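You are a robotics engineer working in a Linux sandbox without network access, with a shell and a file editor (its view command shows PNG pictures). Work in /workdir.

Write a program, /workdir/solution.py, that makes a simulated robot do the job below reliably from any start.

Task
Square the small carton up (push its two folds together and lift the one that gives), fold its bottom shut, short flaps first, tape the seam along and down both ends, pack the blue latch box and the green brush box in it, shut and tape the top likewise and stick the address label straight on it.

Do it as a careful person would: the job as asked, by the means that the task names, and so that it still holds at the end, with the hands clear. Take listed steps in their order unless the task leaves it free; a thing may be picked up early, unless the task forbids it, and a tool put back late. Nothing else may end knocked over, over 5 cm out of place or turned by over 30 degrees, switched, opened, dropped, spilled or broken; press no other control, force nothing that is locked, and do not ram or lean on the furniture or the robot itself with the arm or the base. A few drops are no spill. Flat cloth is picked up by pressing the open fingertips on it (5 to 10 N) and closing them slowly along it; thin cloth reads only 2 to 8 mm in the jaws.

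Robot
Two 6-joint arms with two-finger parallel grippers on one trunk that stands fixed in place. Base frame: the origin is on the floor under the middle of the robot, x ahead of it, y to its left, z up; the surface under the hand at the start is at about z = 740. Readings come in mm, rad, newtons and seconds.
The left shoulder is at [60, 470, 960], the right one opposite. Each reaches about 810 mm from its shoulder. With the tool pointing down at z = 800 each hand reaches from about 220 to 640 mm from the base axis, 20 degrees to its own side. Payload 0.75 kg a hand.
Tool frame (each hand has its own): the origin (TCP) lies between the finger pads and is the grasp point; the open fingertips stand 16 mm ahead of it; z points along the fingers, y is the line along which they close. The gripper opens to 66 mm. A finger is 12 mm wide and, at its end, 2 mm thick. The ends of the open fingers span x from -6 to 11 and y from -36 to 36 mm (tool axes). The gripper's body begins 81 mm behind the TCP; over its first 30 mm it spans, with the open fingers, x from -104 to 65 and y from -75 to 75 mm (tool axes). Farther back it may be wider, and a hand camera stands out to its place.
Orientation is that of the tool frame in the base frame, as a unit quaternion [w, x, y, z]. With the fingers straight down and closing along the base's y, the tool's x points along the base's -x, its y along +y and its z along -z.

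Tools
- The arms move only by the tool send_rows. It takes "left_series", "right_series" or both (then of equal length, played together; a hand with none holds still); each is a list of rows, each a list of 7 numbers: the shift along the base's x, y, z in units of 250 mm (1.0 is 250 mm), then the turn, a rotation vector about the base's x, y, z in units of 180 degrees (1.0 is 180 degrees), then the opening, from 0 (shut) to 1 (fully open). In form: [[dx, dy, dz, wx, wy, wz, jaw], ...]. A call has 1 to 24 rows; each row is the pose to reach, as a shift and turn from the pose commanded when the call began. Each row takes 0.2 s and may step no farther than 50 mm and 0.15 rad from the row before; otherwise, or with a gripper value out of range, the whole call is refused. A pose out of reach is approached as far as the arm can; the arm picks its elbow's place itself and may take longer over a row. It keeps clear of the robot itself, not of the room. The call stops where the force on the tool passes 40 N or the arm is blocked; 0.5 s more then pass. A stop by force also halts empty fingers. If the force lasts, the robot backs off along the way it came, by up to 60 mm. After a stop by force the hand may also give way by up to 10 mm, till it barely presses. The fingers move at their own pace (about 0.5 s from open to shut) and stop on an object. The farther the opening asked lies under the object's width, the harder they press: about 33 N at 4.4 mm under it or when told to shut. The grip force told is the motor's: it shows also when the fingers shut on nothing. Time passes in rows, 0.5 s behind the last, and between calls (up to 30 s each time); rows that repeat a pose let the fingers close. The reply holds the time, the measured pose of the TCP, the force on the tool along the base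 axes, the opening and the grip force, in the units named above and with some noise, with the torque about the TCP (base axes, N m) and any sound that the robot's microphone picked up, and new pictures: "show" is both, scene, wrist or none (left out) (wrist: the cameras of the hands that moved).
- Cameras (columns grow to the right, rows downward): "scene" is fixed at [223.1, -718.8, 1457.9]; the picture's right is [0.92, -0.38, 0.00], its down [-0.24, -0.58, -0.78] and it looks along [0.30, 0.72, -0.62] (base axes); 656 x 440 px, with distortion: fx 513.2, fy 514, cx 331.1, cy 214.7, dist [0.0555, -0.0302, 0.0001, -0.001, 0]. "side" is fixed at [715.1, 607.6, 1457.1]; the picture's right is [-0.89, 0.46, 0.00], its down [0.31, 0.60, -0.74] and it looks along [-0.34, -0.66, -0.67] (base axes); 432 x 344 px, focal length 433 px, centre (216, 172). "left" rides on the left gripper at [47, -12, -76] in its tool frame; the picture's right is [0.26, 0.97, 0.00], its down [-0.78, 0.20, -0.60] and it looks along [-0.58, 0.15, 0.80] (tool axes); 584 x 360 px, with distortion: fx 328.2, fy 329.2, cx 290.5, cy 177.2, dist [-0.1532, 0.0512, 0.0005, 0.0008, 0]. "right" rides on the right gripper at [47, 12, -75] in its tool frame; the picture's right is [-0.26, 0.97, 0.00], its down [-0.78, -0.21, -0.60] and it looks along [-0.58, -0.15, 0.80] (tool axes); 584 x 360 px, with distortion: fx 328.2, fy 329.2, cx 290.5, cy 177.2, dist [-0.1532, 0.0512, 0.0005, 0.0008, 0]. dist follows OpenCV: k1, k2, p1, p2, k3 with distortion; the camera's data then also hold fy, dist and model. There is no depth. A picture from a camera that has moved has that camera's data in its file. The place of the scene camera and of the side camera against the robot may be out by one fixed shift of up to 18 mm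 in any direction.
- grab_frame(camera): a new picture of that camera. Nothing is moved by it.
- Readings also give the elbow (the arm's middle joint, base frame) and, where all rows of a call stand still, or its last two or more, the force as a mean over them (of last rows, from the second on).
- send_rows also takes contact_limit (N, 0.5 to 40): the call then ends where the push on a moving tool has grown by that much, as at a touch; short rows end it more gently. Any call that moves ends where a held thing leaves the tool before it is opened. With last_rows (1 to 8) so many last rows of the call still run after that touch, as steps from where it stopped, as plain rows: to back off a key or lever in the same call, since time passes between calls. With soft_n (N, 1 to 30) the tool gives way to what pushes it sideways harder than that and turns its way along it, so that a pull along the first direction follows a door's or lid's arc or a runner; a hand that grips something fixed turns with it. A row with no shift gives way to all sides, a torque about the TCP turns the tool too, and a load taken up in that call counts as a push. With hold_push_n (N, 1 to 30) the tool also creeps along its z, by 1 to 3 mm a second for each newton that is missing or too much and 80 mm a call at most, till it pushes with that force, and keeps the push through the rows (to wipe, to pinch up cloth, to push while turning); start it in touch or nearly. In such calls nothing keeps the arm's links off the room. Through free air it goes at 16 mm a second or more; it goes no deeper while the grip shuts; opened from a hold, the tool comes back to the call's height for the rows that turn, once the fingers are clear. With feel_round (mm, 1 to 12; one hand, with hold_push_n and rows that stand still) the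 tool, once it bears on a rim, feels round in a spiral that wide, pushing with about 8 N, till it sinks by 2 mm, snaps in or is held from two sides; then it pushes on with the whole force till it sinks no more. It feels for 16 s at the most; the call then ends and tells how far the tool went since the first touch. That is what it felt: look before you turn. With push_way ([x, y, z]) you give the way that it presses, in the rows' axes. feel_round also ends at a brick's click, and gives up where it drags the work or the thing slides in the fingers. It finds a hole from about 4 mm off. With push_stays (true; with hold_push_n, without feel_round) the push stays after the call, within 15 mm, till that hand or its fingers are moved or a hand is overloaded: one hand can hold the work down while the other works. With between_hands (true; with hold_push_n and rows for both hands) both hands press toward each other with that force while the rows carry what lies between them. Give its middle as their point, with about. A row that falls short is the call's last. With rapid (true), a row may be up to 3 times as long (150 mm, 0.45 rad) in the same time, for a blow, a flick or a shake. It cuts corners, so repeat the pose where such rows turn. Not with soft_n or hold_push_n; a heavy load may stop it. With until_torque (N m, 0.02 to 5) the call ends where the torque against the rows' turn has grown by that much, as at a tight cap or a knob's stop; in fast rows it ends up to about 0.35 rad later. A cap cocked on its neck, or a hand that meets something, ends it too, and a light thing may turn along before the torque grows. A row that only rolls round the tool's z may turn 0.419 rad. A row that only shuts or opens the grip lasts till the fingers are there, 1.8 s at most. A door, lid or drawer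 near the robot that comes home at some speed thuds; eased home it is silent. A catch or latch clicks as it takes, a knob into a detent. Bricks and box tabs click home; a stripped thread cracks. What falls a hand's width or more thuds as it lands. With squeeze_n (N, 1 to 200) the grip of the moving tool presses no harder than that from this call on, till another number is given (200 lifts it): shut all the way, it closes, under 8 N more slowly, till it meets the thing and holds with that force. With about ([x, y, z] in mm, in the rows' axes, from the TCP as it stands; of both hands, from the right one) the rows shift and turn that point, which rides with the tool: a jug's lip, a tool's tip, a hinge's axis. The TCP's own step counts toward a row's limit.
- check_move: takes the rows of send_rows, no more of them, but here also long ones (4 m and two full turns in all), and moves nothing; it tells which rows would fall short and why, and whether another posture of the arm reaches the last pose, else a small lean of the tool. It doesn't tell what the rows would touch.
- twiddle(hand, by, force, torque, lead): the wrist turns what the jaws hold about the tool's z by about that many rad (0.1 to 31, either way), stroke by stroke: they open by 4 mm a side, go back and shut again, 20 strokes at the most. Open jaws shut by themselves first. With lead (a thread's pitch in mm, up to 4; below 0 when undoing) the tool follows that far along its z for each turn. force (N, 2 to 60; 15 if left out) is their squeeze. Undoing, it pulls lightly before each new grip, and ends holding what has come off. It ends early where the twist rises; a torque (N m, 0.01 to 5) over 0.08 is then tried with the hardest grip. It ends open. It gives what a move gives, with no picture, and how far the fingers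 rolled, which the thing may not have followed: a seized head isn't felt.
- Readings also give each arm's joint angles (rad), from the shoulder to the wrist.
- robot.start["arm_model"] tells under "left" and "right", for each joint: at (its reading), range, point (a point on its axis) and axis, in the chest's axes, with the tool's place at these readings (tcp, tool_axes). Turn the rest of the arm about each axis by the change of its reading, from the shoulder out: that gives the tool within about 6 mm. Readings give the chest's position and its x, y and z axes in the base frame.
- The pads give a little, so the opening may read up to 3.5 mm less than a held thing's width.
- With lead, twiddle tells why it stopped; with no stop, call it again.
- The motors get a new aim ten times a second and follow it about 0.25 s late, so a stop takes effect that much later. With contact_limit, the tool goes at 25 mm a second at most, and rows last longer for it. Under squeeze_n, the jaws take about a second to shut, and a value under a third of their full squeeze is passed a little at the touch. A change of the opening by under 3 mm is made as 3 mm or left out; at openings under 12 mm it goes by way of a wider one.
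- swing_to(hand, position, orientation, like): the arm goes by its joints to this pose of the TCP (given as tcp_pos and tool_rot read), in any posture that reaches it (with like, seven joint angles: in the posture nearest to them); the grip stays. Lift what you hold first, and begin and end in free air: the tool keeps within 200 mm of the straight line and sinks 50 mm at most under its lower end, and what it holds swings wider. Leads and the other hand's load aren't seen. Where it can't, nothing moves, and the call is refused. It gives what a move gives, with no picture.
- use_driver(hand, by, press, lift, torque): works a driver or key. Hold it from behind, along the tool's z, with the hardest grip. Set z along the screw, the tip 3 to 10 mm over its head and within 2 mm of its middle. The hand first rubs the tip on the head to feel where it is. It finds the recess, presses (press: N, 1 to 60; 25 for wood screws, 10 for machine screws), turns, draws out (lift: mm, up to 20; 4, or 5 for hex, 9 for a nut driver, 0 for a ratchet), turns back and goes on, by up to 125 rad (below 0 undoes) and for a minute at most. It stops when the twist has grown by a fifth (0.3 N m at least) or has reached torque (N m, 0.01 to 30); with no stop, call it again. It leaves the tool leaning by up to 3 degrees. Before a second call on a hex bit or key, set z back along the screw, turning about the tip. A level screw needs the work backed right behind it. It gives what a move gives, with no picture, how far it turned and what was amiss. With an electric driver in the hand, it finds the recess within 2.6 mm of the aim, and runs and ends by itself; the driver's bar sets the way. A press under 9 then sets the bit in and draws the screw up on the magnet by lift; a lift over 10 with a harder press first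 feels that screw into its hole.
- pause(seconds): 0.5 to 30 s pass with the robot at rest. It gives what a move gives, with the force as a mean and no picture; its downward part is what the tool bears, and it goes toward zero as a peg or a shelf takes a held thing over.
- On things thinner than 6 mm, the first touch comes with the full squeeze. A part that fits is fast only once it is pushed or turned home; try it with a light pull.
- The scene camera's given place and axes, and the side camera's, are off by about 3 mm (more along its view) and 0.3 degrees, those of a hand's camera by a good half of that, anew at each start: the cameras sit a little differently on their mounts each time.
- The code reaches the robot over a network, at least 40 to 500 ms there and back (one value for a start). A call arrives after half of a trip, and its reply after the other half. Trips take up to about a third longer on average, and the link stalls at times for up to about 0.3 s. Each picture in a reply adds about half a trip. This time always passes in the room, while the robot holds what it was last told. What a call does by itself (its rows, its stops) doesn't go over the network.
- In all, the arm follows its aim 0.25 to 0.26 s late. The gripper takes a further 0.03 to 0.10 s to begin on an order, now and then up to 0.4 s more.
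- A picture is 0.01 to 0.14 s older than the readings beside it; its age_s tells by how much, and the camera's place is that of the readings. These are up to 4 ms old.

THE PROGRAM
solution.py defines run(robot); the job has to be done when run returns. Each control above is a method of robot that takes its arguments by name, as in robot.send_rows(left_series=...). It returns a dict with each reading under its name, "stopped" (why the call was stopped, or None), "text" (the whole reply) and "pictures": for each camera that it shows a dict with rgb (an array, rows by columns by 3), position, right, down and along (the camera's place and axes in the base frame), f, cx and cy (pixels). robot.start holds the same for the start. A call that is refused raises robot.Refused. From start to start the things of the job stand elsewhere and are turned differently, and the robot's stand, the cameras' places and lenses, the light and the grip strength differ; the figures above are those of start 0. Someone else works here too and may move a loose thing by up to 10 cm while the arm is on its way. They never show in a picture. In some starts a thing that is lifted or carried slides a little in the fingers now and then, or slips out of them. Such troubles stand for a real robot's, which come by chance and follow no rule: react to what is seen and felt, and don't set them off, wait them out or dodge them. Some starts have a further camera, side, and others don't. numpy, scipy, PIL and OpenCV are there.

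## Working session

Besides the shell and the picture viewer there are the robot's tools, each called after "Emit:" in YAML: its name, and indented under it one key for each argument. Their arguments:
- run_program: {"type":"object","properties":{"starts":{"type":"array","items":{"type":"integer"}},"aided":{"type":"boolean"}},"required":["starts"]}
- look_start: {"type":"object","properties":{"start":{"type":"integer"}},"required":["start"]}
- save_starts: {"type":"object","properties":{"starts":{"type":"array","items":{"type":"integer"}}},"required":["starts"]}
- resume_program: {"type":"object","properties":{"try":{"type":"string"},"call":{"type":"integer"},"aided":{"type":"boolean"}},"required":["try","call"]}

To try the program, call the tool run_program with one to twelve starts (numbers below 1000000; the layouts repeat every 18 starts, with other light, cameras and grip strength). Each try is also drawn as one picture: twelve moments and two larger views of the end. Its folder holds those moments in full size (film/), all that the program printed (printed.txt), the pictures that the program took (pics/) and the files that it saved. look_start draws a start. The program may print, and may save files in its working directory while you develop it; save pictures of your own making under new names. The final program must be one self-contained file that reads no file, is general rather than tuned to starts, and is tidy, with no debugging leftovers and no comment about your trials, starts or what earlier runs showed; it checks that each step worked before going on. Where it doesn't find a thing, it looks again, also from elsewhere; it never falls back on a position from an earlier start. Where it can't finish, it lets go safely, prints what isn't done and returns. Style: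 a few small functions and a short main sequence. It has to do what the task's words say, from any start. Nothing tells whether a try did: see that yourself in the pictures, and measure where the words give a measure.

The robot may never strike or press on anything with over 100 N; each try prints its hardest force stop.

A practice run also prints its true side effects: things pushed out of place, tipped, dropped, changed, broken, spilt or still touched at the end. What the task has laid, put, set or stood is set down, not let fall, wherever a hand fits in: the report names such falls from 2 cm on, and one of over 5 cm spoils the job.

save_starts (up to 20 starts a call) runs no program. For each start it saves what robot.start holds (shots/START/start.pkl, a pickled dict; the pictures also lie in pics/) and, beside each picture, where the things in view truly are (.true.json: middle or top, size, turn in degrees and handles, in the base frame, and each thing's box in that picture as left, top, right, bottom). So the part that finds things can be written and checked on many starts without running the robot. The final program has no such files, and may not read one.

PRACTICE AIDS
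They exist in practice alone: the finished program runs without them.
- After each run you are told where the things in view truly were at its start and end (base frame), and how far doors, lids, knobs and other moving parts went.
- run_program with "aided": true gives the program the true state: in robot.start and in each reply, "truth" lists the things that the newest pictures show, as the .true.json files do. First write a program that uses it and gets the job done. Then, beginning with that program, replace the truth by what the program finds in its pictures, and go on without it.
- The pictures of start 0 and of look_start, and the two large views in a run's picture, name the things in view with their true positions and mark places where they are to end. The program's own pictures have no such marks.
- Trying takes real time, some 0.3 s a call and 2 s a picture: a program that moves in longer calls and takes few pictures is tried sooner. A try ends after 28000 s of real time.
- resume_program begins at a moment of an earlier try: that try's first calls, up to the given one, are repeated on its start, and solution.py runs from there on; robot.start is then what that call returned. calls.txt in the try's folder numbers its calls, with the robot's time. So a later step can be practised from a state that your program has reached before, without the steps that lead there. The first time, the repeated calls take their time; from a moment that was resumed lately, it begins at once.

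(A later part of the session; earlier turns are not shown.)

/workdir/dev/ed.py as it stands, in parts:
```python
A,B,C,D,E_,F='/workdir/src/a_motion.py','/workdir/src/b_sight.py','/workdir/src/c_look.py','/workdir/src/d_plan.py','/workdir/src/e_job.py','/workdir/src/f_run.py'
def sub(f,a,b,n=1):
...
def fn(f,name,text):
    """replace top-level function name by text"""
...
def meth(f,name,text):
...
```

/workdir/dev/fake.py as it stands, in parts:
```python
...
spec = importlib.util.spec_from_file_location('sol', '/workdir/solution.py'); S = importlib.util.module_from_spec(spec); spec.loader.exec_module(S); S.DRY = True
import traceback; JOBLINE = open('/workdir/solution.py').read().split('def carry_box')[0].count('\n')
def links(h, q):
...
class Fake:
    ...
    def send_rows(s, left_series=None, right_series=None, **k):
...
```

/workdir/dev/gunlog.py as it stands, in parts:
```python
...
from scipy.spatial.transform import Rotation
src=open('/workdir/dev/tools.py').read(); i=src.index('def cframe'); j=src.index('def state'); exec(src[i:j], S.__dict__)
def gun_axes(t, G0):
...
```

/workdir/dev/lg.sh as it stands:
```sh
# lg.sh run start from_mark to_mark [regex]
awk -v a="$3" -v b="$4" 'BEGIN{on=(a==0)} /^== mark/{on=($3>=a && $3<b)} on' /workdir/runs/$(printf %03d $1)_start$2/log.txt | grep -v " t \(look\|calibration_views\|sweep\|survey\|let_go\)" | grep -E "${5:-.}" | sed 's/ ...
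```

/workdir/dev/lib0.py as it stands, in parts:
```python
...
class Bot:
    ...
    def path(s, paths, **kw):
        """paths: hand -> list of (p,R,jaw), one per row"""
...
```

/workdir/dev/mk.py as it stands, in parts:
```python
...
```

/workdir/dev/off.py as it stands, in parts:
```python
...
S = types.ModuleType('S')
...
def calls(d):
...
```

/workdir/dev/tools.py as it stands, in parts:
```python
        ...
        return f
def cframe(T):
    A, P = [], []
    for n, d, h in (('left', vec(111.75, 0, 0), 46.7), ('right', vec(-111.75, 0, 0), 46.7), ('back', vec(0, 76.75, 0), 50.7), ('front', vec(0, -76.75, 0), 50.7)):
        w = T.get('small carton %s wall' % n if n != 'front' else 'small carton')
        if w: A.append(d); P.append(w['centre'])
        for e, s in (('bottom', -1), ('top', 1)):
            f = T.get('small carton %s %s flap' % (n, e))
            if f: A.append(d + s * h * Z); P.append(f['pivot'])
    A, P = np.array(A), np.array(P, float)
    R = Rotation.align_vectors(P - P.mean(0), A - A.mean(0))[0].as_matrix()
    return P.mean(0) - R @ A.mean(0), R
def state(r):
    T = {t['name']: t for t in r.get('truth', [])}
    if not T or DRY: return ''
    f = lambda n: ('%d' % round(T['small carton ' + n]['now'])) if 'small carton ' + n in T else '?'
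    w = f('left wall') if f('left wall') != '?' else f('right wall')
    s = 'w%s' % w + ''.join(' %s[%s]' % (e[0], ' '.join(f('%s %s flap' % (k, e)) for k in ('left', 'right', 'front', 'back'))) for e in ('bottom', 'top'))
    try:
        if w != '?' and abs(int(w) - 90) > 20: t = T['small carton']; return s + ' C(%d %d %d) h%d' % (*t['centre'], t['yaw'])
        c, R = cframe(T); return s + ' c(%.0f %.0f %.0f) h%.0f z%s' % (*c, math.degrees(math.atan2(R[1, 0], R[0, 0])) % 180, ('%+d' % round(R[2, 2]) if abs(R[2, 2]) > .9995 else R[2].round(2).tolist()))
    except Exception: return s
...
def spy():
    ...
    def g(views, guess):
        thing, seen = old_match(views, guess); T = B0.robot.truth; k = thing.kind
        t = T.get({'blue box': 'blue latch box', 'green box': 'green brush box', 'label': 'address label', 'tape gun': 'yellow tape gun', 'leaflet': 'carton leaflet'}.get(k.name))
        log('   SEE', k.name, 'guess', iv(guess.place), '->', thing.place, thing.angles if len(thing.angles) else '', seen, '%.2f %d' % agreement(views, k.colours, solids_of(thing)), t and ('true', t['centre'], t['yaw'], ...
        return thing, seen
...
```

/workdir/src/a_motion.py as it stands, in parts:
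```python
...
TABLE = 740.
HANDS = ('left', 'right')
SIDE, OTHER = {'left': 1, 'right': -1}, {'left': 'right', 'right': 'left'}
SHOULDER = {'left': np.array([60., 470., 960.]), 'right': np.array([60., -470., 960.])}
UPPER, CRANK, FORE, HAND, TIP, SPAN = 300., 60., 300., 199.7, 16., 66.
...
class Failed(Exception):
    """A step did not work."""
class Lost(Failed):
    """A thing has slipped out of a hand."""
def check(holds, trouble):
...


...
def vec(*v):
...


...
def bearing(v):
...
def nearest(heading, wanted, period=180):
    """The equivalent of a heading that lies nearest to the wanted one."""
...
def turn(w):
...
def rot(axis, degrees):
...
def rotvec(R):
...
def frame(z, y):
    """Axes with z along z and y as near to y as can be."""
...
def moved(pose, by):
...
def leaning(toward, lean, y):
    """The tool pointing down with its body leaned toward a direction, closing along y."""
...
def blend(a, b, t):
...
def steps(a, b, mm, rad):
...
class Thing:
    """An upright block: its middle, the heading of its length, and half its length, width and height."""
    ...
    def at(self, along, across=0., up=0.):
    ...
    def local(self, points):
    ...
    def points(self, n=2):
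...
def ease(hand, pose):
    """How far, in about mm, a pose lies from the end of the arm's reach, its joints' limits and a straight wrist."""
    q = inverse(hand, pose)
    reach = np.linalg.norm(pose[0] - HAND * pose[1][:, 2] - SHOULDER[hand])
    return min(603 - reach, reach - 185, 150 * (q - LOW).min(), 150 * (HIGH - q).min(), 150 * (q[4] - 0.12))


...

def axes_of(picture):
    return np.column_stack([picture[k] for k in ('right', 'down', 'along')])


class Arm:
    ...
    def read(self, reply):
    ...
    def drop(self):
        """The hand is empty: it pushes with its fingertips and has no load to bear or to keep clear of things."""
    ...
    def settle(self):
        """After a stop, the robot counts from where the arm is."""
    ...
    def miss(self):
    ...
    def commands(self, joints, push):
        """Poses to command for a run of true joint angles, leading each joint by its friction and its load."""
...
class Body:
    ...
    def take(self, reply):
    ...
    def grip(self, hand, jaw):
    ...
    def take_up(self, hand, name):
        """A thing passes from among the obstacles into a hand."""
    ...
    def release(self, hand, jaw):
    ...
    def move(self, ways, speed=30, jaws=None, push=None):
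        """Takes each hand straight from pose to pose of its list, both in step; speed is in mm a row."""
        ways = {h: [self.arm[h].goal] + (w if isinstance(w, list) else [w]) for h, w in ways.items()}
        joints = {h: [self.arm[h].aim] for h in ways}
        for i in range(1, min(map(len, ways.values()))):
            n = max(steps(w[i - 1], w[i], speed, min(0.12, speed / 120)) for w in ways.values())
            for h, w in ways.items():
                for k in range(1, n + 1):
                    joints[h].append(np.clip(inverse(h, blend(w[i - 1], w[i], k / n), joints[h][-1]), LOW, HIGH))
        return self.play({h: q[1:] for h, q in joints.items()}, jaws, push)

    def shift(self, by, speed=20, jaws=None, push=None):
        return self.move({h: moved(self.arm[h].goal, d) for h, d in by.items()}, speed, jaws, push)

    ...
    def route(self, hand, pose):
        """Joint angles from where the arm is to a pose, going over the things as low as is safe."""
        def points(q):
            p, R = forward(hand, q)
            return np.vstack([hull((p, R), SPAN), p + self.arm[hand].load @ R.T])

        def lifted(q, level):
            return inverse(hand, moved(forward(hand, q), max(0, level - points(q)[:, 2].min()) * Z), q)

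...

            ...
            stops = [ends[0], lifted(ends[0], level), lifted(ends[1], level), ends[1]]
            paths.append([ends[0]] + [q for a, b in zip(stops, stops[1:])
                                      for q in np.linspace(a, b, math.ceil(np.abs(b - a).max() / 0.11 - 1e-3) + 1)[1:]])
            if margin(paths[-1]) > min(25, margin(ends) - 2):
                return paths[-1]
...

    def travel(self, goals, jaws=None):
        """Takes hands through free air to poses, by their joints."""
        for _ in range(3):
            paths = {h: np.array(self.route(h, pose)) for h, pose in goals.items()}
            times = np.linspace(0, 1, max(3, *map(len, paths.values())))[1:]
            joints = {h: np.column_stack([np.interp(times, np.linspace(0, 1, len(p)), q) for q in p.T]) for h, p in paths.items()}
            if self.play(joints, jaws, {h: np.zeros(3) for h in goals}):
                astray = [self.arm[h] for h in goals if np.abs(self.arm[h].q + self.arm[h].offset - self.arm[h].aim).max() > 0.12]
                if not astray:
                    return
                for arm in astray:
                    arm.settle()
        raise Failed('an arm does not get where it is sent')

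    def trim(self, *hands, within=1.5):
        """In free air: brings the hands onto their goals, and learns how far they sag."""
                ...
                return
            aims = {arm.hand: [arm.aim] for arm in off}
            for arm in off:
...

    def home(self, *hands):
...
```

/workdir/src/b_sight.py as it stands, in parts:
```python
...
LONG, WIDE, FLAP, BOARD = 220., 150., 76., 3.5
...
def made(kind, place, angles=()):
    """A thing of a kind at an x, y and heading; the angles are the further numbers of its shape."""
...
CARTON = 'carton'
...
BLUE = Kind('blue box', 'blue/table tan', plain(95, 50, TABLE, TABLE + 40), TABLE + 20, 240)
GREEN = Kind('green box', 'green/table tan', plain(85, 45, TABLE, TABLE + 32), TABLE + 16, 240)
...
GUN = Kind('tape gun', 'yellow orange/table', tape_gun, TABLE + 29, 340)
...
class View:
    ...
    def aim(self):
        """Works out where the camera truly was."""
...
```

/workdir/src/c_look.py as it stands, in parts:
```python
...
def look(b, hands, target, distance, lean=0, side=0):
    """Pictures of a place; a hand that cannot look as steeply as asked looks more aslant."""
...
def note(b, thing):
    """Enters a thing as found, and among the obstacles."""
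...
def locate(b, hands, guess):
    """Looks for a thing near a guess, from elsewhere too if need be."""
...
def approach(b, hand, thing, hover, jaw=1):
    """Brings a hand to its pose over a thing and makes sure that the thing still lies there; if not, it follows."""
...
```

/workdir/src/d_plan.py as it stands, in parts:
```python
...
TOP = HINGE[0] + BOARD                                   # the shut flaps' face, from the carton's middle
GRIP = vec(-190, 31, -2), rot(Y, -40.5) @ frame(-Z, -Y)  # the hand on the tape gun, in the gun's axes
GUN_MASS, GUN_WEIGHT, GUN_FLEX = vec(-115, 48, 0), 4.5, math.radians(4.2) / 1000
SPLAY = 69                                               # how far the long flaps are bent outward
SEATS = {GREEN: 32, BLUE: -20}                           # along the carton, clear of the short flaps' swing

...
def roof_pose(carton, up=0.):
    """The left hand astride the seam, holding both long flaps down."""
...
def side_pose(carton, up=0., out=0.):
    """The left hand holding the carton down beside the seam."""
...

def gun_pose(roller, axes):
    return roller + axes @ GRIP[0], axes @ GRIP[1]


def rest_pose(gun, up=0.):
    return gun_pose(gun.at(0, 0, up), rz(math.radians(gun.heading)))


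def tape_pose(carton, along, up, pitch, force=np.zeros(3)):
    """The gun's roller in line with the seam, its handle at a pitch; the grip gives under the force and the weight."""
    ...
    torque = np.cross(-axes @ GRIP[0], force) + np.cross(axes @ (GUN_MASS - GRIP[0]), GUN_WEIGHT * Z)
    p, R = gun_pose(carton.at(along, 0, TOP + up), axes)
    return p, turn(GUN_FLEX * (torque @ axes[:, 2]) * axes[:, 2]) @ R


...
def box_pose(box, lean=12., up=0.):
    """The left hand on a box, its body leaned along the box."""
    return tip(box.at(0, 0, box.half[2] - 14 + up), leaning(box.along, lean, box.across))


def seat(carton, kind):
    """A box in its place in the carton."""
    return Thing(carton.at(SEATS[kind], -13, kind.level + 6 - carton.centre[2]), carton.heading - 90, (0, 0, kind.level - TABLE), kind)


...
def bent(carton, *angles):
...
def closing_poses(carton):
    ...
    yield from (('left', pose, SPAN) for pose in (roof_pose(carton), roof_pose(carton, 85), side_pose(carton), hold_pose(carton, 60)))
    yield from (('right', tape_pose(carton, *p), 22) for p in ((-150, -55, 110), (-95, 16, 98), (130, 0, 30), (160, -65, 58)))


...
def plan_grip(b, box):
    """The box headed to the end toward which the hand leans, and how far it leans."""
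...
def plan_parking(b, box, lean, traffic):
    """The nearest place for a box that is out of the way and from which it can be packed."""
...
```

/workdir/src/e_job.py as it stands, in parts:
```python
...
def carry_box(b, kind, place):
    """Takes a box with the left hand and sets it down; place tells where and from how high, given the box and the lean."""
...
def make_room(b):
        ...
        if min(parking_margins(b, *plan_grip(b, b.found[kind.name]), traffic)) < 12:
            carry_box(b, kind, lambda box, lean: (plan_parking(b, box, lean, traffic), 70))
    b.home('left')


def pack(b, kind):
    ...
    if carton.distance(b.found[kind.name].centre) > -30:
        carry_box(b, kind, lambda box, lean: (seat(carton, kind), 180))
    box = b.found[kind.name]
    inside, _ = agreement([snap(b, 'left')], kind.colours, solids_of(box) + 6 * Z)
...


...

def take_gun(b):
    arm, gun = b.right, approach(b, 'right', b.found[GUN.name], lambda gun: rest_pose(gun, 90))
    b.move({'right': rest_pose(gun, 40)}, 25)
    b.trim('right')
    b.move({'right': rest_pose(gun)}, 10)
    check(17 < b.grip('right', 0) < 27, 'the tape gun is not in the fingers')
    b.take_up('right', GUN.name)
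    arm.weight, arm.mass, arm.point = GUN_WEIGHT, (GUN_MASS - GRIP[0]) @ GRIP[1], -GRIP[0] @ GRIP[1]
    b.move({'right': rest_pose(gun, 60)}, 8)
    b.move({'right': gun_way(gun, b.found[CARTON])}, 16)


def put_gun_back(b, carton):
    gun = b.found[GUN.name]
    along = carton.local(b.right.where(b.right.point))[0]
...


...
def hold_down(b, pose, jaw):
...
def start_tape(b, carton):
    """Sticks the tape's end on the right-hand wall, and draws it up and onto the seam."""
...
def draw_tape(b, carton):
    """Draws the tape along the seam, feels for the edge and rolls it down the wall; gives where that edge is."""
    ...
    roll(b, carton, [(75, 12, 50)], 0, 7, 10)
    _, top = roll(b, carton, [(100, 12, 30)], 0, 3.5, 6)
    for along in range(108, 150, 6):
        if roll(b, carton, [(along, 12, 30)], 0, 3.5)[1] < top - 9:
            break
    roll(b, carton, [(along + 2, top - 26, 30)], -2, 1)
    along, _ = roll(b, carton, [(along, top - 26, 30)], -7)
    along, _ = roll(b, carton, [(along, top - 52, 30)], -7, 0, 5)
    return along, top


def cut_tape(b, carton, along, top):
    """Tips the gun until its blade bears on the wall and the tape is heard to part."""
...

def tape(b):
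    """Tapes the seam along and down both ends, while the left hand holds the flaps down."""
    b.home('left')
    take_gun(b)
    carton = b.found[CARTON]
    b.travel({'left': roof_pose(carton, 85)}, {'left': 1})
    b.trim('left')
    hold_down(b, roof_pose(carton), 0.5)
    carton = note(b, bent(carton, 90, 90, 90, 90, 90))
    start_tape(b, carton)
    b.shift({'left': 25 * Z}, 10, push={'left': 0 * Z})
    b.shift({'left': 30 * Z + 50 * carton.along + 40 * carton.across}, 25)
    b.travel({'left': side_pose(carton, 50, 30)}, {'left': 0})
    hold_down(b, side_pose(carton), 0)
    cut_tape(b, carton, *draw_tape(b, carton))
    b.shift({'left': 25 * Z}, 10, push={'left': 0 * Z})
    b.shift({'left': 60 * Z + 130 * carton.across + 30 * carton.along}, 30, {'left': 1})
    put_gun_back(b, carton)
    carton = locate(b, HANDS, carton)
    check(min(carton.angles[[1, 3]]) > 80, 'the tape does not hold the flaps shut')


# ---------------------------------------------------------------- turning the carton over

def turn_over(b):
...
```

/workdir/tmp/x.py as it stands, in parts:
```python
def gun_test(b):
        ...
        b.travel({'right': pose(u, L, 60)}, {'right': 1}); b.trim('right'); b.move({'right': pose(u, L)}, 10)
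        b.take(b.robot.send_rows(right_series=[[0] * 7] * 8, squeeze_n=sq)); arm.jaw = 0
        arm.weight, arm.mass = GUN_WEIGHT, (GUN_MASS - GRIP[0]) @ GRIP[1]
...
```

```bash
cd /workdir && W=200 bash dev/lg.sh 48 13 8 12 | sed 's/ b\[90 [0-9?]* [0-9?]* [0-9?]*\]//' | head -90; cat > tmp/t1.py <<'E'
import sys; sys.path.insert(0,'dev')
from off import *
src=open('/workdir/dev/tools.py').read(); i=src.index('def cframe'); j=src.index('def state'); exec(src[i:j], S.__dict__)
C=calls('runs/048_start13'); T={}
for n,k,r,x in C:
    T.update({t['name']:t for t in r.get('truth',[])})
    if x and (310<=x['n']<=345 or x['n'] in(360,370,380,399,460,509)) and n=='send_rows':
        c,Rc=S.cframe(T); cart=S.Thing(c,S.nearest(S.bearing(Rc[:,0]),135))
        print(x['n'],*['%s %s y%d t%s'%(nm[:4],cart.local(np.array(T[nm]['centre'])).round(0),S.nearest(T[nm]['yaw']-cart.heading,0),T[nm]['tilt']) for nm in('green brush box','blue latch box')])
E
python3 tmp/t1.py
```

```text
== mark 8 call 284 open the top out
#286 770s t splay:1249 L(375 97 937) e(0 2 -1) F(1 0 0) g60 R(322 -64 941) e(3 -1 2) F(0 0 0) g60 w88 b[91 90 90 90] c(350 19 792) h137 z+1
#289 775s m splay:1251 L(375 94 887) e(0 -1 0) F(0 -1 0) g60 R(318 -64 886) e(0 0 -1) F(-3 -4 -2) g60 w88 b[91 90 90 90] c(350 19 792) h137 z+1
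#290 777s m splay:1252 L(375 94 887) e(0 -1 0) F(-1 2 0) g2 R(318 -63 887) e(-1 0 0) F(-3 -4 0) g2 w88 b[91 90 90 90] c(350 18 792) h137 z+1
#291 779s m splay:1254 L(375 94 895) e(0 -1 0) F(2 -2 -1) g2 R(318 -64 893) e(-1 0 -2) F(3 3 0) g2 w88 b[91 90 90 90] c(350 18 799) h137 z+1
#292 781s m splay:1255 L(367 95 887) e(0 0 0) F(-2 2 0) g2 R(312 -64 887) e(-1 1 0) F(-2 -1 -1) g2 w88 b[91 90 90 90] c(342 18 792) h138 z+1
#293 785s m splay:1257 L(398 127 860) e(4 3 3) F(-2 5 2) g2 R(286 -90 860) e(0 4 3) F(-2 -5 3) g2 w88 b[91 90 90 90] c(344 20 792) h137 z+1
#295 789s m splay:1259 L(390 118 877) e(3 2 2) F(2 3 1) g2 R(293 -83 875) e(-1 3 1) F(-1 -3 1) g2 w88 b[91 90 90 90] c(343 20 792) h137 z+1
#296 791s m splay:1260 L(388 116 876) e(1 0 2) F(-2 1 0) g33 R(293 -82 876) e(0 4 1) F(1 -1 0) g33 w88 b[91 90 90 90] c(343 20 792) h137 z+1
#297 794s m splay:1261 L(390 121 973) e(-1 0 1) F(-1 1 -2) g33 R(288 -91 970) e(-2 -1 -2) F(-2 -1 -2) g33 w88 b[91 90 90 90] c(343 20 792) h137 z+1
   SEE carton guess (340 15 137) -> [341.1  14.9 135.4] [ 93.  -34.3   1.5 -38.2   2.1] True 0.97 1694 w88 b[91 90 90 90] c(343 20 792) h137 z+1
== mark 9 call 302 pack the green box
#303 804s t pack:1128 R(309 -369 1001) e(-1 1 1) F(2 1 1) g66 w88 b[? 90 90 90] c(343 20 792) h137 z+1
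#304 807s t approach:731 L(322 242 818) e(0 -1 0) F(0 -1 0) g66 w88 b[91 90 90 90] c(343 20 792) h137 z+1
   SEE green box guess (322 243 164) -> [321.1 244.8 162.9]  True 0.97 182 (true [321.0 248.0 756.0] -106.0 0)
#306 810s m carry_box:1094 L(322 243 757) e(1 -1 -1) F(1 -1 -2) g66 w88 b[91 90 90 90] c(343 20 792) h137 z+1
#307 812s g carry_box:1095 L(323 243 757) e(1 -1 -1) F(1 -1 0) g43 w88 b[91 90 90 90] c(343 20 792) h137 z+1
#308 815s m carry_box:1098 L(323 243 820) e(2 -2 2) F(0 1 -2) g43 w88 b[91 90 90 90] c(343 20 792) h137 z+1
#310 822s t carry_box:1099 L(309 27 943) e(0 -1 -1) F(1 -2 -1) g43 w88 b[91 90 90 90] c(343 20 792) h137 z+1
#311 824s m carry_box:1100 L(308 28 871) e(-1 0 -1) F(-3 2 -2) g43 w88 b[91 90 90 90] c(343 20 792) h137 z+1
#312 826s m carry_box:1102 L(310 28 776) e(0 0 0) F(-2 3 -1) g43 w88 b[91 90 90 90] c(343 20 792) h137 z+1
#313 828s m carry_box:1103 L(310 27 765) e(0 -2 2) F(-3 5 1) g43 w88 b[91 90 90 90] c(343 20 792) h137 z+1
#314 830s g carry_box:1107 L(310 26 766) e(1 -2 3) F(-4 5 1) g52 w88 b[91 90 90 90] c(343 20 792) h137 z+1
#315 833s m carry_box:1108 L(310 29 945) e(0 1 1) F(-2 4 -2) g66 w88 b[91 90 90 90] c(343 20 792) h137 z+1
== mark 10 call 318 pack the blue box
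#319 838s t pack:1128 R(309 -370 1001) e(-1 0 1) F(-1 0 -1) g66 w88 b[91 90 90 90] c(343 20 792) h137 z+1
#321 846s t approach:731 L(429 287 827) e(1 -1 1) F(0 1 -1) g66 w88 b[91 90 90 90] c(343 20 792) h137 z+1
   SEE blue box guess (428 288 210) -> [436.1 290.3 209.8]  True 0.96 210 (true [436.0 297.0 760.0] -59.0 0)
   SEE blue box guess (428 288 210) -> [436.1 290.3 209.8]  True 0.96 210 (true [436.0 297.0 760.0] -59.0 0)
#324 850s m approach:740 L(428 287 887) e(0 -1 1) F(-2 2 -2) g66 w88 b[? 90 90 90] c(343 20 792) h137 z+1
   SEE blue box guess (436 290 210) -> [438.9 292.3 209.9]  True 0.92 280 (true [436.0 297.0 760.0] -59.0 0)
#327 857s t approach:731 L(440 291 825) e(1 -1 -1) F(0 1 0) g66 w88 b[91 90 90 90] c(343 20 792) h137 z+1
   SEE blue box guess (439 292 210) -> [436.3 290.6 209.9]  True 0.96 196 (true [436.0 297.0 760.0] -59.0 0)
#330 862s m carry_box:1094 L(436 290 765) e(-1 0 -1) F(-2 1 -1) g66 w88 b[91 90 90 90] c(343 20 792) h137 z+1
#331 864s g carry_box:1095 L(435 290 765) e(-1 -1 -1) F(-1 0 0) g48 w88 b[91 90 90 90] c(343 20 792) h137 z+1
#332 866s m carry_box:1098 L(436 290 826) e(0 -1 0) F(2 -1 -2) g48 w88 b[91 90 90 90] c(343 20 792) h137 z+1
#334 874s t carry_box:1099 L(345 -8 946) e(-1 0 -6) F(9 -11 2) g48 w88 b[91 90 90 90] c(343 20 792) h137 z+1
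#335 876s m carry_box:1100 L(346 -7 880) e(0 1 0) F(2 -2 -1) g48 w88 b[91 90 90 90] c(343 20 792) h137 z+1
#336 879s m carry_box:1102 L(351 -13 800) e(5 -5 16) F(-2 4 7) g48 w88 b[91 90 90 90] c(343 20 792) h137 z+1
#337 881s m carry_box:1103 L(348 -9 775) e(1 -1 4) F(3 -3 -1) g48 w88 c(337 26 792) h137 z+1
#338 883s g carry_box:1107 L(348 -10 775) e(1 -2 4) F(4 -3 2) g57 w88 c(337 26 792) h137 z+1
#339 886s m carry_box:1108 L(347 -8 951) e(0 0 -1) F(7 -8 3) g66 w88 c(337 26 792) h137 z+1
== mark 11 call 342 fold the top shut
#343 893s t fold_short_flaps:1291 L(260 94 941) e(-1 0 0) F(2 -3 0) g66 w88 c(337 26 792) h137 z+1
#344 895s m fold_short_flaps:1293 L(260 96 881) e(-1 2 0) F(-3 5 -2) g66 w88 c(337 26 792) h137 z+1
#345 897s g fold_short_flaps:1294 L(260 95 882) e(-1 1 1) F(-1 -1 -1) g2 w88 c(346 19 792) h137 z+1
#346 900s m fold_short_flaps:1295 L(287 12 881) e(0 0 0) F(2 -4 -1) g2 w88 c(376 -61 792) h139 z+1
#347 904s t fold_short_flaps:1297 R(491 -177 931) e(-1 -1 2) F(-1 -1 0) g66 w88 c(376 -61 792) h139 z+1
#348 906s m push:1269 R(492 -176 890) e(-1 0 0) F(-4 -3 -2) g66 w88 c(376 -61 792) h139 z+1
#349 909s m push:1269 R(450 -139 864) e(5 -6 1) F(0 -5 0) g65 w88 c(377 -60 792) h140 z+1
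#350 911s m crease:1276 L(287 14 881) e(0 2 0) F(2 -4 2) g3 w88 c(377 -59 792) h139 z+1
#351 913s m push:1269 R(444 -131 823) e(0 -1 3) F(2 0 4) g66 w88 c(377 -59 792) h139 z+1
#352 915s m push:1269 R(449 -133 801) e(-1 3 4) F(0 1 4) g66 w88 c(377 -59 792) h139 z+1
#353 917s g crease:1282 R(445 -129 801) e(-4 7 5) F(-5 -1 2) g41 w88 c(380 -61 792) h139 z+1
FAILED fold the top shut : a short flap does not fold down
#355 920s g let_go:1531 L(289 13 881) e(1 1 0) F(2 0 -1) g14 w88 c(380 -61 792) h139 z+1
#356 922s g let_go:1531 R(447 -131 801) e(-3 5 5) F(-4 0 2) g54 w88 c(380 -61 792) h139 z+1
#357 924s m let_go:1532 L(287 13 962) e(0 1 1) F(1 0 0) g14 R(448 -136 875) e(-2 0 -2) F(-1 0 -2) g53 w88 c(383 -64 792) h138 z+1
#359 935s t fold_short_flaps:1291 L(287 13 941) e(-1 1 0) F(0 -1 0) g66 w88 c(383 -64 792) h138 z+1
#360 936s m fold_short_flaps:1293 L(287 13 882) e(-1 1 1) F(1 -1 0) g66 w88 c(383 -64 792) h138 z+1
#361 939s g fold_short_flaps:1294 L(287 13 882) e(0 1 1) F(-2 1 0) g2 w88 c(379 -59 792) h139 z+1
#362 940s m fold_short_flaps:1295 L(287 13 882) e(0 1 1) F(-1 1 0) g2 w88 c(379 -59 792) h139 z+1
#363 944s t fold_short_flaps:1297 R(491 -176 930) e(-1 0 0) F(0 1 0) g66 w88 c(379 -59 793) h139 z+1
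#364 945s m push:1269 R(491 -176 889) e(-1 -1 -1) F(-4 -4 -1) g66 w88 c(379 -59 793) h139 z+1
#365 949s m push:1269 R(444 -132 862) e(-1 0 -1) F(4 4 0) g66 w88 c(379 -59 793) h139 z+1
#366 950s m crease:1276 L(288 13 882) e(0 1 1) F(1 -2 -1) g2 w88 c(376 -62 793) h136 z+1
#367 953s m push:1269 R(444 -130 821) e(0 1 1) F(-1 -1 1) g66 w88 c(376 -62 792) h136 z+1
#368 955s m push:1269 R(449 -133 799) e(-1 3 3) F(2 2 2) g66 w88 c(376 -62 792) h136 z+1
  #369 STOP row 2 (right hand): the held thing left the tool; the commanded pose is now the
#369 957s g crease:1282 R(452 -137 798) e(0 0 0) F(3 0 0) g17 w88 c(375 -63 793) h136 z+1
#371 962s m crease:1284 R(433 -122 811) e(0 -2 -5) F(4 1 -1) g66 w88 c(375 -63 792) h136 z+1
#372 964s g fold_short_flaps:1299 L(288 13 882) e(0 1 1) F(1 -2 0) g66 w88 c(375 -63 792) h136 z+1
#373 966s m fold_short_flaps:1300 L(247 46 928) e(-1 1 -1) F(0 -1 0) g66 w88 c(375 -63 793) h136 z+1
#374 968s m push:1269 L(248 46 886) e(0 1 -3) F(1 -1 -1) g66 w88 c(375 -63 793) h136 z+1
#375 971s m push:1269 L(293 2 864) e(-1 0 2) F(-1 1 2) g66 w88 c(376 -66 793) h136 z+1
#376 974s m push:1269 L(298 -1 823) e(1 -1 3) F(2 -2 3) g66 w88 c(376 -64 792) h136 z+1
#377 976s m push:1269 L(292 4 799) e(2 -1 3) F(1 0 2) g66 w88 c(376 -64 792) h136 z+1
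  #378 STOP row 2 (left hand): the held thing left the tool; the commanded pose is now the 
#378 978s g crease:1282 L(291 5 798) e(0 0 0) F(-1 1 -1) g16 w88 c(373 -62 793) h136 z+1
#380 983s m crease:1284 L(307 -9 814) e(-1 1 -2) F(0 -3 0) g66 w88 c(372 -62 793) h136 z+1
#381 986s m fold_short_flaps:1302 L(282 14 927) e(-1 0 -3) F(2 -6 0) g66 R(456 -145 923) e(-1 -2 -7) F(-4 -2 -2) g66 w88 c(372 -62 793) h136 z+1
   SEE carton guess (370 -65 137) -> [368.3 -67.6 134.7] [ 91.7 -35.3  95.  -34.8  99.8] True 0.93 1883 w88 c(372 -62 793) h136 z+1
#387 1004s t fold_long_flaps:1310 L(490 52 955) e(0 0 -3) F(6 -4 1) g0 R(245 -188 953) e(-2 -1 -5) F(-2 1 0) g0 w88 b[? 90 90 90] c(373 -62 793) h136 z+1
#390 1010s m fold_long_flaps:1312 L(462 24 869) e(1 0 2) F(4 -3 1) g0 R(276 -156 866) e(1 4 -1) F(1 0 -1) g0 w88 c(372 -62 793) h136 z+1
#391 1014s m fold_long_flaps:1313 L(405 -33 886) e(9 7 1) F(0 6 2) g0 R(338 -93 884) e(-2 2 -2) F(0 -3 0) g0 w88 c(374 -60 793) h135 z+1
#392 1017s m fold_long_flaps:1314 L(388 -52 846) e(2 -2 7) F(-1 1 6) g0 R(353 -78 847) e(2 7 7) F(-1 -1 8) g0 w88 c(375 -60 792) h135 z+1
#394 1022s m fold_long_flaps:1316 L(410 -25 961) e(0 1 -1) F(-2 1 0) g0 R(326 -110 960) e(0 -1 -2) F(0 0 -1) g0 w88 c(375 -60 793) h135 z+1
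   SEE carton guess (368 -68 135) -> [370.7 -65.8 132.7] [93.1 50.5 92.9 50.9 92.2] True 0.93 2079 w88 c(375 -60 793) h135 z+1
310 gree [ 30. -14. 149.] y0 t1 blue [120. 266. -32.] y-16 t0
311 gree [ 30. -13.  77.] y0 t1 blue [120. 266. -32.] y-16 t0
312 gree [ 29. -12. -18.] y0 t1 blue [120. 266. -32.] y-16 t0
313 gree [ 28. -12. -28.] y0 t1 blue [120. 266. -32.] y-16 t0
314 gree [ 26. -13. -30.] y-1 t6 blue [120. 266. -32.] y-16 t0
315 gree [ 27. -12. -30.] y-1 t7 blue [120. 266. -32.] y-16 t0
319 gree [ 27. -12. -30.] y-1 t7 blue [120. 266. -32.] y-16 t0
320 gree [ 27. -12. -30.] y-1 t7 blue [120. 266. -32.] y-16 t0
321 gree [ 27. -12. -30.] y-1 t7 blue [120. 266. -32.] y-16 t0
322 gree [ 27. -12. -30.] y-1 t7 blue [120. 266. -32.] y-16 t0
324 gree [ 27. -12. -30.] y-1 t7 blue [120. 266. -32.] y-16 t0
325 gree [ 27. -12. -30.] y-1 t7 blue [120. 266. -32.] y-16 t0
327 gree [ 27. -12. -30.] y-1 t7 blue [120. 266. -32.] y-16 t0
328 gree [ 27. -12. -30.] y-1 t7 blue [120. 266. -32.] y-16 t0
330 gree [ 27. -12. -30.] y-1 t7 blue [120. 266. -32.] y-16 t0
331 gree [ 27. -12. -30.] y-1 t7 blue [119. 266. -32.] y-16 t0
332 gree [ 27. -12. -30.] y-1 t7 blue [119. 266.  29.] y-16 t0
333 gree [ 27. -12. -30.] y-1 t7 blue [ 19. 145. 185.] y87 t9
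334 gree [ 27. -12. -30.] y-1 t7 blue [-21. -18. 147.] y-1 t2
335 gree [ 27. -12. -30.] y-1 t7 blue [-21. -16.  81.] y-1 t2
336 gree [ 19. -13. -24.] y-1 t27 blue [-30. -17.   1.] y0 t2
337 gree [ 15. -13. -26.] y88 t90 blue [-33. -18. -24.] y-1 t1
338 gree [ 20. -12. -26.] y16 t89 blue [-32. -18. -25.] y0 t5
339 gree [ 19. -13. -26.] y89 t90 blue [-30. -17. -25.] y0 t7
343 gree [ 19. -13. -26.] y89 t90 blue [-30. -17. -25.] y0 t7
344 gree [ 19. -13. -26.] y89 t90 blue [-30. -17. -25.] y0 t7
345 gree [  9. -12. -26.] y-81 t90 blue [-34. -17. -25.] y-1 t7
360 gree [ 11. -12. -26.] y77 t90 blue [-32. -16. -25.] y-1 t5
380 gree [ 19. -12. -27.] y86 t90 blue [-24. -16. -27.] y0 t6
460 gree [  3. -25. -26.] y-87 t90 blue [-41. -24. -26.] y8 t6
```

```bash
cd /workdir && cat > tmp/p.py <<'E'
import sys; sys.path.insert(0,'/workdir/dev')
from ed import *
sub(A,"150 * (q[4] - 0.12))","150 * (q[4] - 0.25))")
meth(A,'grip','''    def grip(self, hand, jaw, **squeeze):
        self.arm[hand].jaw = jaw
        if self.take(self.robot.send_rows(**{hand + '_series': [[0] * 6 + [jaw]] * 4}, **squeeze)):
            self.arm[hand].settle()
        return self.arm[hand].gap
''')
meth(A,'play','''    def send(self, joints, jaws, push):
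        """Runs the arms through lists of joint angles, one a row. False if the robot stopped them."""
        arms = [self.arm[h] for h in joints]
        poses = {a: [a.told] + a.commands(joints[a.hand], push[a.hand]) for a in arms}
        rows = {a: [] for a in arms}
        for i in range(1, len(poses[arms[0]])):
            n = max(steps(p[i - 1], p[i], 48, 0.145) for p in poses.values())
            for a in arms:
                rows[a] += [blend(poses[a][i - 1], poses[a][i], k / n) for k in range(1, n + 1)]
        count = len(rows[arms[0]])
        opening = {a: np.interp(range(count), [-1, count - 3], [a.jaw, jaws[a.hand]]) for a in arms}
        for chunk in np.array_split(np.arange(count), math.ceil(count / 24)):
            series = {a.hand + '_series': [[*(rows[a][i][0] - a.told[0]) / 250, *rotvec(rows[a][i][1] @ a.told[1].T) / math.pi,
                                            opening[a][i]] for i in chunk] for a in arms}
            stopped = self.take(self.robot.send_rows(**{k: np.array(v).tolist() for k, v in series.items()}))
            for a in arms:
                a.told, a.jaw = rows[a][chunk[-1]], float(opening[a][chunk[-1]])
                if stopped:
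                    a.settle()
            for a in arms:
                if len(a.load) and f'({a.hand} hand): the held thing left' in (stopped or ''):
                    a.drop()
                    raise Lost(f'the {a.hand} hand has lost what it held')
            if stopped:
                return False
        for a in arms:
            a.aim = joints[a.hand][-1]
        return True

    def play(self, joints, jaws=None, push=None):
        """As send, but no joint goes too fast, and after a stop the arms go on more slowly."""
        jaws = {h: self.arm[h].jaw for h in joints} | (jaws or {})
        push = {h: self.arm[h].push for h in joints} | (push or {})
        path = np.hstack(list(joints.values()))
        for pace in (0.12, 0.04, 0.02):
            here = np.hstack([self.arm[h].aim for h in joints])
            path = paced([here, *path], pace)
            if self.send(dict(zip(joints, np.hsplit(path, len(joints)))), jaws, push):
                return
            here = np.hstack([self.arm[h].aim for h in joints])
            path = path[np.abs(path - here).sum(axis=1).argmin():]
        raise Failed('an arm is blocked')
''')
sub(A,'''def axes_of(picture):''','''def paced(stops, pace):
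    """Joint angles from the first stop through the others, in steps no longer than the pace."""
    return np.vstack([np.linspace(a, b, max(2, math.ceil(np.abs(b - a).max() / pace) + 1))[1:] for a, b in zip(stops, stops[1:])])


def axes_of(picture):''')
sub(A,"        return self.play({h: q[1:] for h, q in joints.items()}, jaws, push)","        self.play({h: q[1:] for h, q in joints.items()}, jaws, push)")
sub(A,"        return self.move({h: moved(","        self.move({h: moved(")
sub(A,'''            paths.append([ends[0]] + [q for a, b in zip(stops, stops[1:])
                                      for q in np.linspace(a, b, math.ceil(np.abs(b - a).max() / 0.11 - 1e-3) + 1)[1:]])
''','''            paths.append(paced(stops[:1] + stops, 0.06 if len(self.arm[hand].load) else 0.11))
''')
meth(A,'travel','''    def travel(self, goals, jaws=None):
        """Takes hands through free air to poses, by their joints."""
        for _ in range(3):
            paths = {h: self.route(h, pose) for h, pose in goals.items()}
            times = np.linspace(0, 1, max(map(len, paths.values())))[1:]
            joints = {h: np.column_stack([np.interp(times, np.linspace(0, 1, len(p)), q) for q in p.T]) for h, p in paths.items()}
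            self.play(joints, jaws, {h: np.zeros(3) for h in goals})
            astray = [self.arm[h] for h in goals if np.abs(self.arm[h].q + self.arm[h].offset - self.arm[h].aim).max() > 0.12]
            if not astray:
                return
            for arm in astray:
                arm.settle()
        raise Failed('an arm does not get where it is sent')
''')
sub(A,"            aims = {arm.hand: [arm.aim] for arm in off}","            aims = {arm.hand: arm.aim[None] for arm in off}")
sub(A,"path = np.hstack(list(joints.values()))","path = np.hstack([np.array(q) for q in joints.values()])")

sub(D,"GRIP = vec(-190, 31, -2), rot(Y, -40.5) @ frame(-Z, -Y)  # the hand on the tape gun, in the gun's axes","GRIP = vec(-193, 31, -11), rot(Y, -52) @ frame(-Z, -Y)   # the hand on the hanging tape gun, in the gun's axes")
fn(D,'rest_pose','''def rest_pose(gun, up=0., ahead=0.):
    """The right hand on the handle of the lying tape gun."""
    return gun.at(ahead - 190, -31, up - 2), leaning(-gun.along, 10, gun.across)
''')
sub(D,'''def gun_pose(roller, axes):
    return roller + axes @ GRIP[0], axes @ GRIP[1]


''','')
sub(D,'''    p, R = gun_pose(carton.at(along, 0, TOP + up), axes)
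    return p, turn(GUN_FLEX * (torque @ axes[:, 2]) * axes[:, 2]) @ R''','''    return carton.at(along, 0, TOP + up) + axes @ GRIP[0], turn(GUN_FLEX * (torque @ axes[:, 2]) * axes[:, 2]) @ axes @ GRIP[1]''')
sub(D,"(130, 0, 30), (160, -65, 58)))","(128, 0, 33), (160, -50, 58)))")
sub(D,"SEATS = {GREEN: 32, BLUE: -20} ","SEATS = {GREEN: 35, BLUE: -24} ")
sub(D,"box.half[2] - 14 + up","box.half[2] - 20 + up")
sub(D,'''def seat(carton, kind):
    """A box in its place in the carton."""
    return Thing(carton.at(SEATS[kind], -13,''','''def seat(carton, kind, aside=0.):
    """A box in its place in the carton, or beside that place."""
    return Thing(carton.at(SEATS[kind] + aside, -13,''')

fn(E_,'gun_way','')
fn(E_,'take_gun','''def take_gun(b):
    """Lifts the gun in an easy grip, so that it swings down until its handle bears on the hand, and then grips hard."""
    arm, gun = b.right, approach(b, 'right', b.found[GUN.name], lambda gun: rest_pose(gun, 140, 90))
    b.move({'right': rest_pose(gun, 55)}, 25)
    b.trim('right')
    b.move({'right': rest_pose(gun)}, 10)
    b.grip('right', 0, squeeze_n=14)
    check(17 < b.grip('right', 0) < 27, 'the tape gun is not in the fingers')
    del b.things[GUN.name]
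    arm.load = (Thing((-141, 50, 0), 0, (154, 62, 29)).points(4) - GRIP[0]) @ GRIP[1]
    arm.weight, arm.mass, arm.point = GUN_WEIGHT, (GUN_MASS - GRIP[0]) @ GRIP[1], -GRIP[0] @ GRIP[1]
    b.move({'right': rest_pose(gun, 180)}, 8)
    b.grip('right', 0, squeeze_n=200)
''')
fn(E_,'put_gun_back','''def put_gun_back(b):
    gun = b.found[GUN.name]
    b.shift({'right': 60 * Z}, 5, push={'right': 0 * Z})
    b.travel({'right': rest_pose(gun, 175)})
    b.move({'right': rest_pose(gun, 20)}, 8)
    b.right.weight = 0
    b.move({'right': rest_pose(gun)}, 5)
    b.release('right', 1)
    b.move({'right': rest_pose(note(b, gun), 90)}, 20)
''')
s=open(E_).read()
s=s.replace("(100, 12, 30)","(100, 12, 33)").replace("(along, 12, 30)","(along, 12, 33)").replace("top - 26, 30)","top - 26, 33)").replace("top - 52, 30)","top - 48, 33)")
open(E_,'w').write(s)
fn(E_,'tape','''def tape(b):
    """Tapes the seam along and down both ends, while the left hand holds the flaps down."""
    carton = b.found[CARTON]
    b.home('left')
    take_gun(b)
    b.travel({'right': tape_pose(carton, -185, -30, 95)})
    b.travel({'left': roof_pose(carton, 85)}, {'left': 1})
    b.trim('left')
    hold_down(b, roof_pose(carton), 0.5)
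    carton = note(b, bent(carton, 90, 90, 90, 90, 90))
    start_tape(b, carton)
    b.shift({'left': 25 * Z}, 10, push={'left': 0 * Z})
    b.shift({'left': 30 * Z + 50 * carton.along + 40 * carton.across}, 25)
    b.travel({'left': side_pose(carton, 50, 30)}, {'left': 0})
    hold_down(b, side_pose(carton), 0)
    cut_tape(b, carton, *draw_tape(b, carton))
    b.shift({'left': 25 * Z}, 10, push={'left': 0 * Z})
    b.shift({'left': 60 * Z + 130 * carton.across + 30 * carton.along}, 30, {'left': 1})
    b.home('left')
    put_gun_back(b)
    carton = locate(b, HANDS, carton)
    check(min(carton.angles[[1, 3]]) > 80, 'the tape does not hold the flaps shut')
    views = [view for hand in HANDS for view in look_at_end(b, hand, carton)]
''')
sub(E_,'''def tape(b):''','''def look_at_end(b, hand, carton):
    target = carton.at(SIDE[hand] * LONG / 2, 0, 15)
    side = nearest(bearing(-SIDE[hand] * carton.along) - bearing(target - SHOULDER[hand]), 0, 360)
    return look(b, [hand], target, 260, 48, 0.75 * side)


def tape(b):''')

fn(E_,'carry_box','''def take_box(b, kind):
    """Lifts a box with the left hand; gives it headed as it is held, and the hand's lean."""
    def hover(box):
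        pose = box_pose(*plan_grip(b, box), 75)
        return moved(pose, 25 * pose[1][:, 0])

    box, lean = plan_grip(b, approach(b, 'left', b.found[kind.name], hover))
    b.move({'left': box_pose(box, lean, 35)}, 20)
    b.trim('left')
    b.move({'left': box_pose(box, lean)}, 12)
    check(abs(b.grip('left', 0) + 1.5 - 2 * box.half[1]) < 4, f'the {kind.name} is not in the fingers')
    note(b, box)
    b.take_up('left', kind.name)
    b.shift({'left': 60 * Z}, 15)
    return box, lean


def set_box(b, lean, height, first, spot):
    """Lowers the box from a height toward one spot, and sets it down on another beside it."""
    arm = b.left
    b.travel({'left': box_pose(first, lean, height)})
    b.move({'left': box_pose(first, lean, 0.5 * height)})
    b.trim('left')
    b.move({'left': box_pose(first, lean, 9)}, 15)
    b.move({'left': box_pose(spot, lean, 6)}, 5)
    b.move({'left': box_pose(spot, lean)}, 3)
    check(arm.gap > 2 * spot.half[1] - 6 and arm.miss[2] < 8, f'the {spot.kind.name} has not got to its place')
    b.release('left', (arm.gap + 7.5) / SPAN)
    b.move({'left': box_pose(spot, lean, 25)}, 10)
    b.move({'left': box_pose(spot, lean, height)}, 20, {'left': 1})
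    note(b, spot)
''')
sub(E_,'''            carry_box(b, kind, lambda box, lean: (plan_parking(b, box, lean, traffic), 70))
''','''            box, lean = take_box(b, kind)
            spot = plan_parking(b, box, lean, traffic)
            set_box(b, lean, 70, spot, spot)
''')
sub(E_,'''        carry_box(b, kind, lambda box, lean: (seat(carton, kind), 180))
''','''        _, lean = take_box(b, kind)
        set_box(b, lean, 170, seat(carton, kind, -10 * (kind is BLUE)), seat(carton, kind))
''')
sub(D,"carton.heading - 90, (0, 0, kind.level - TABLE), kind)","carton.heading - 90, made(kind, (0, 0, 0)).half, kind)")
E
python3 tmp/p.py; sed -i "s/'def carry_box'/'def take_box'/" dev/fake.py; cat dev/ed.py; python3 dev/mk.py 13 1 && time python3 dev/fake.py 13
```

```text
A,B,C,D,E_,F='/workdir/src/a_motion.py','/workdir/src/b_sight.py','/workdir/src/c_look.py','/workdir/src/d_plan.py','/workdir/src/e_job.py','/workdir/src/f_run.py'
def sub(f,a,b,n=1):
    s=open(f).read(); assert s.count(a)>=1,(f,a); open(f,'w').write(s.replace(a,b,n))
def fn(f,name,text):
    """replace top-level function name by text"""
    import re
    s=open(f).read(); a=re.search(r'^def %s\('%name,s,re.M).start(); m=re.search(r'\n\n\n(?=\S)',s[a:]); b=a+m.start() if m else len(s.rstrip('\n'))
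    open(f,'w').write(s[:a]+text.strip('\n')+s[b:] if text else s[:a]+s[b+3:])
def meth(f,name,text):
    import re
    s=open(f).read(); a=re.search(r'^    def %s\('%name,s,re.M).start(); m=re.search(r'\n\n(?=    def |    @|\n)',s[a:]); b=a+m.start() if m else len(s.rstrip('\n'))
    open(f,'w').write(s[:a]+text.strip('\n')+s[b:])
13 1062 s, 383 calls W [ 370. -105.  137.] P [340.  15.] 2:raise_fold1204:l feeder=2 6:draw_tape1423:rreach=4 6:draw_tape1425:rreach=3 6:put_gun_back1376:rreach=4 10:set_box1123:lreach=1 13:peel_label1519:l feeder=2
real	0m12.785s
user	0m12.534s
sys	0m0.249s
```

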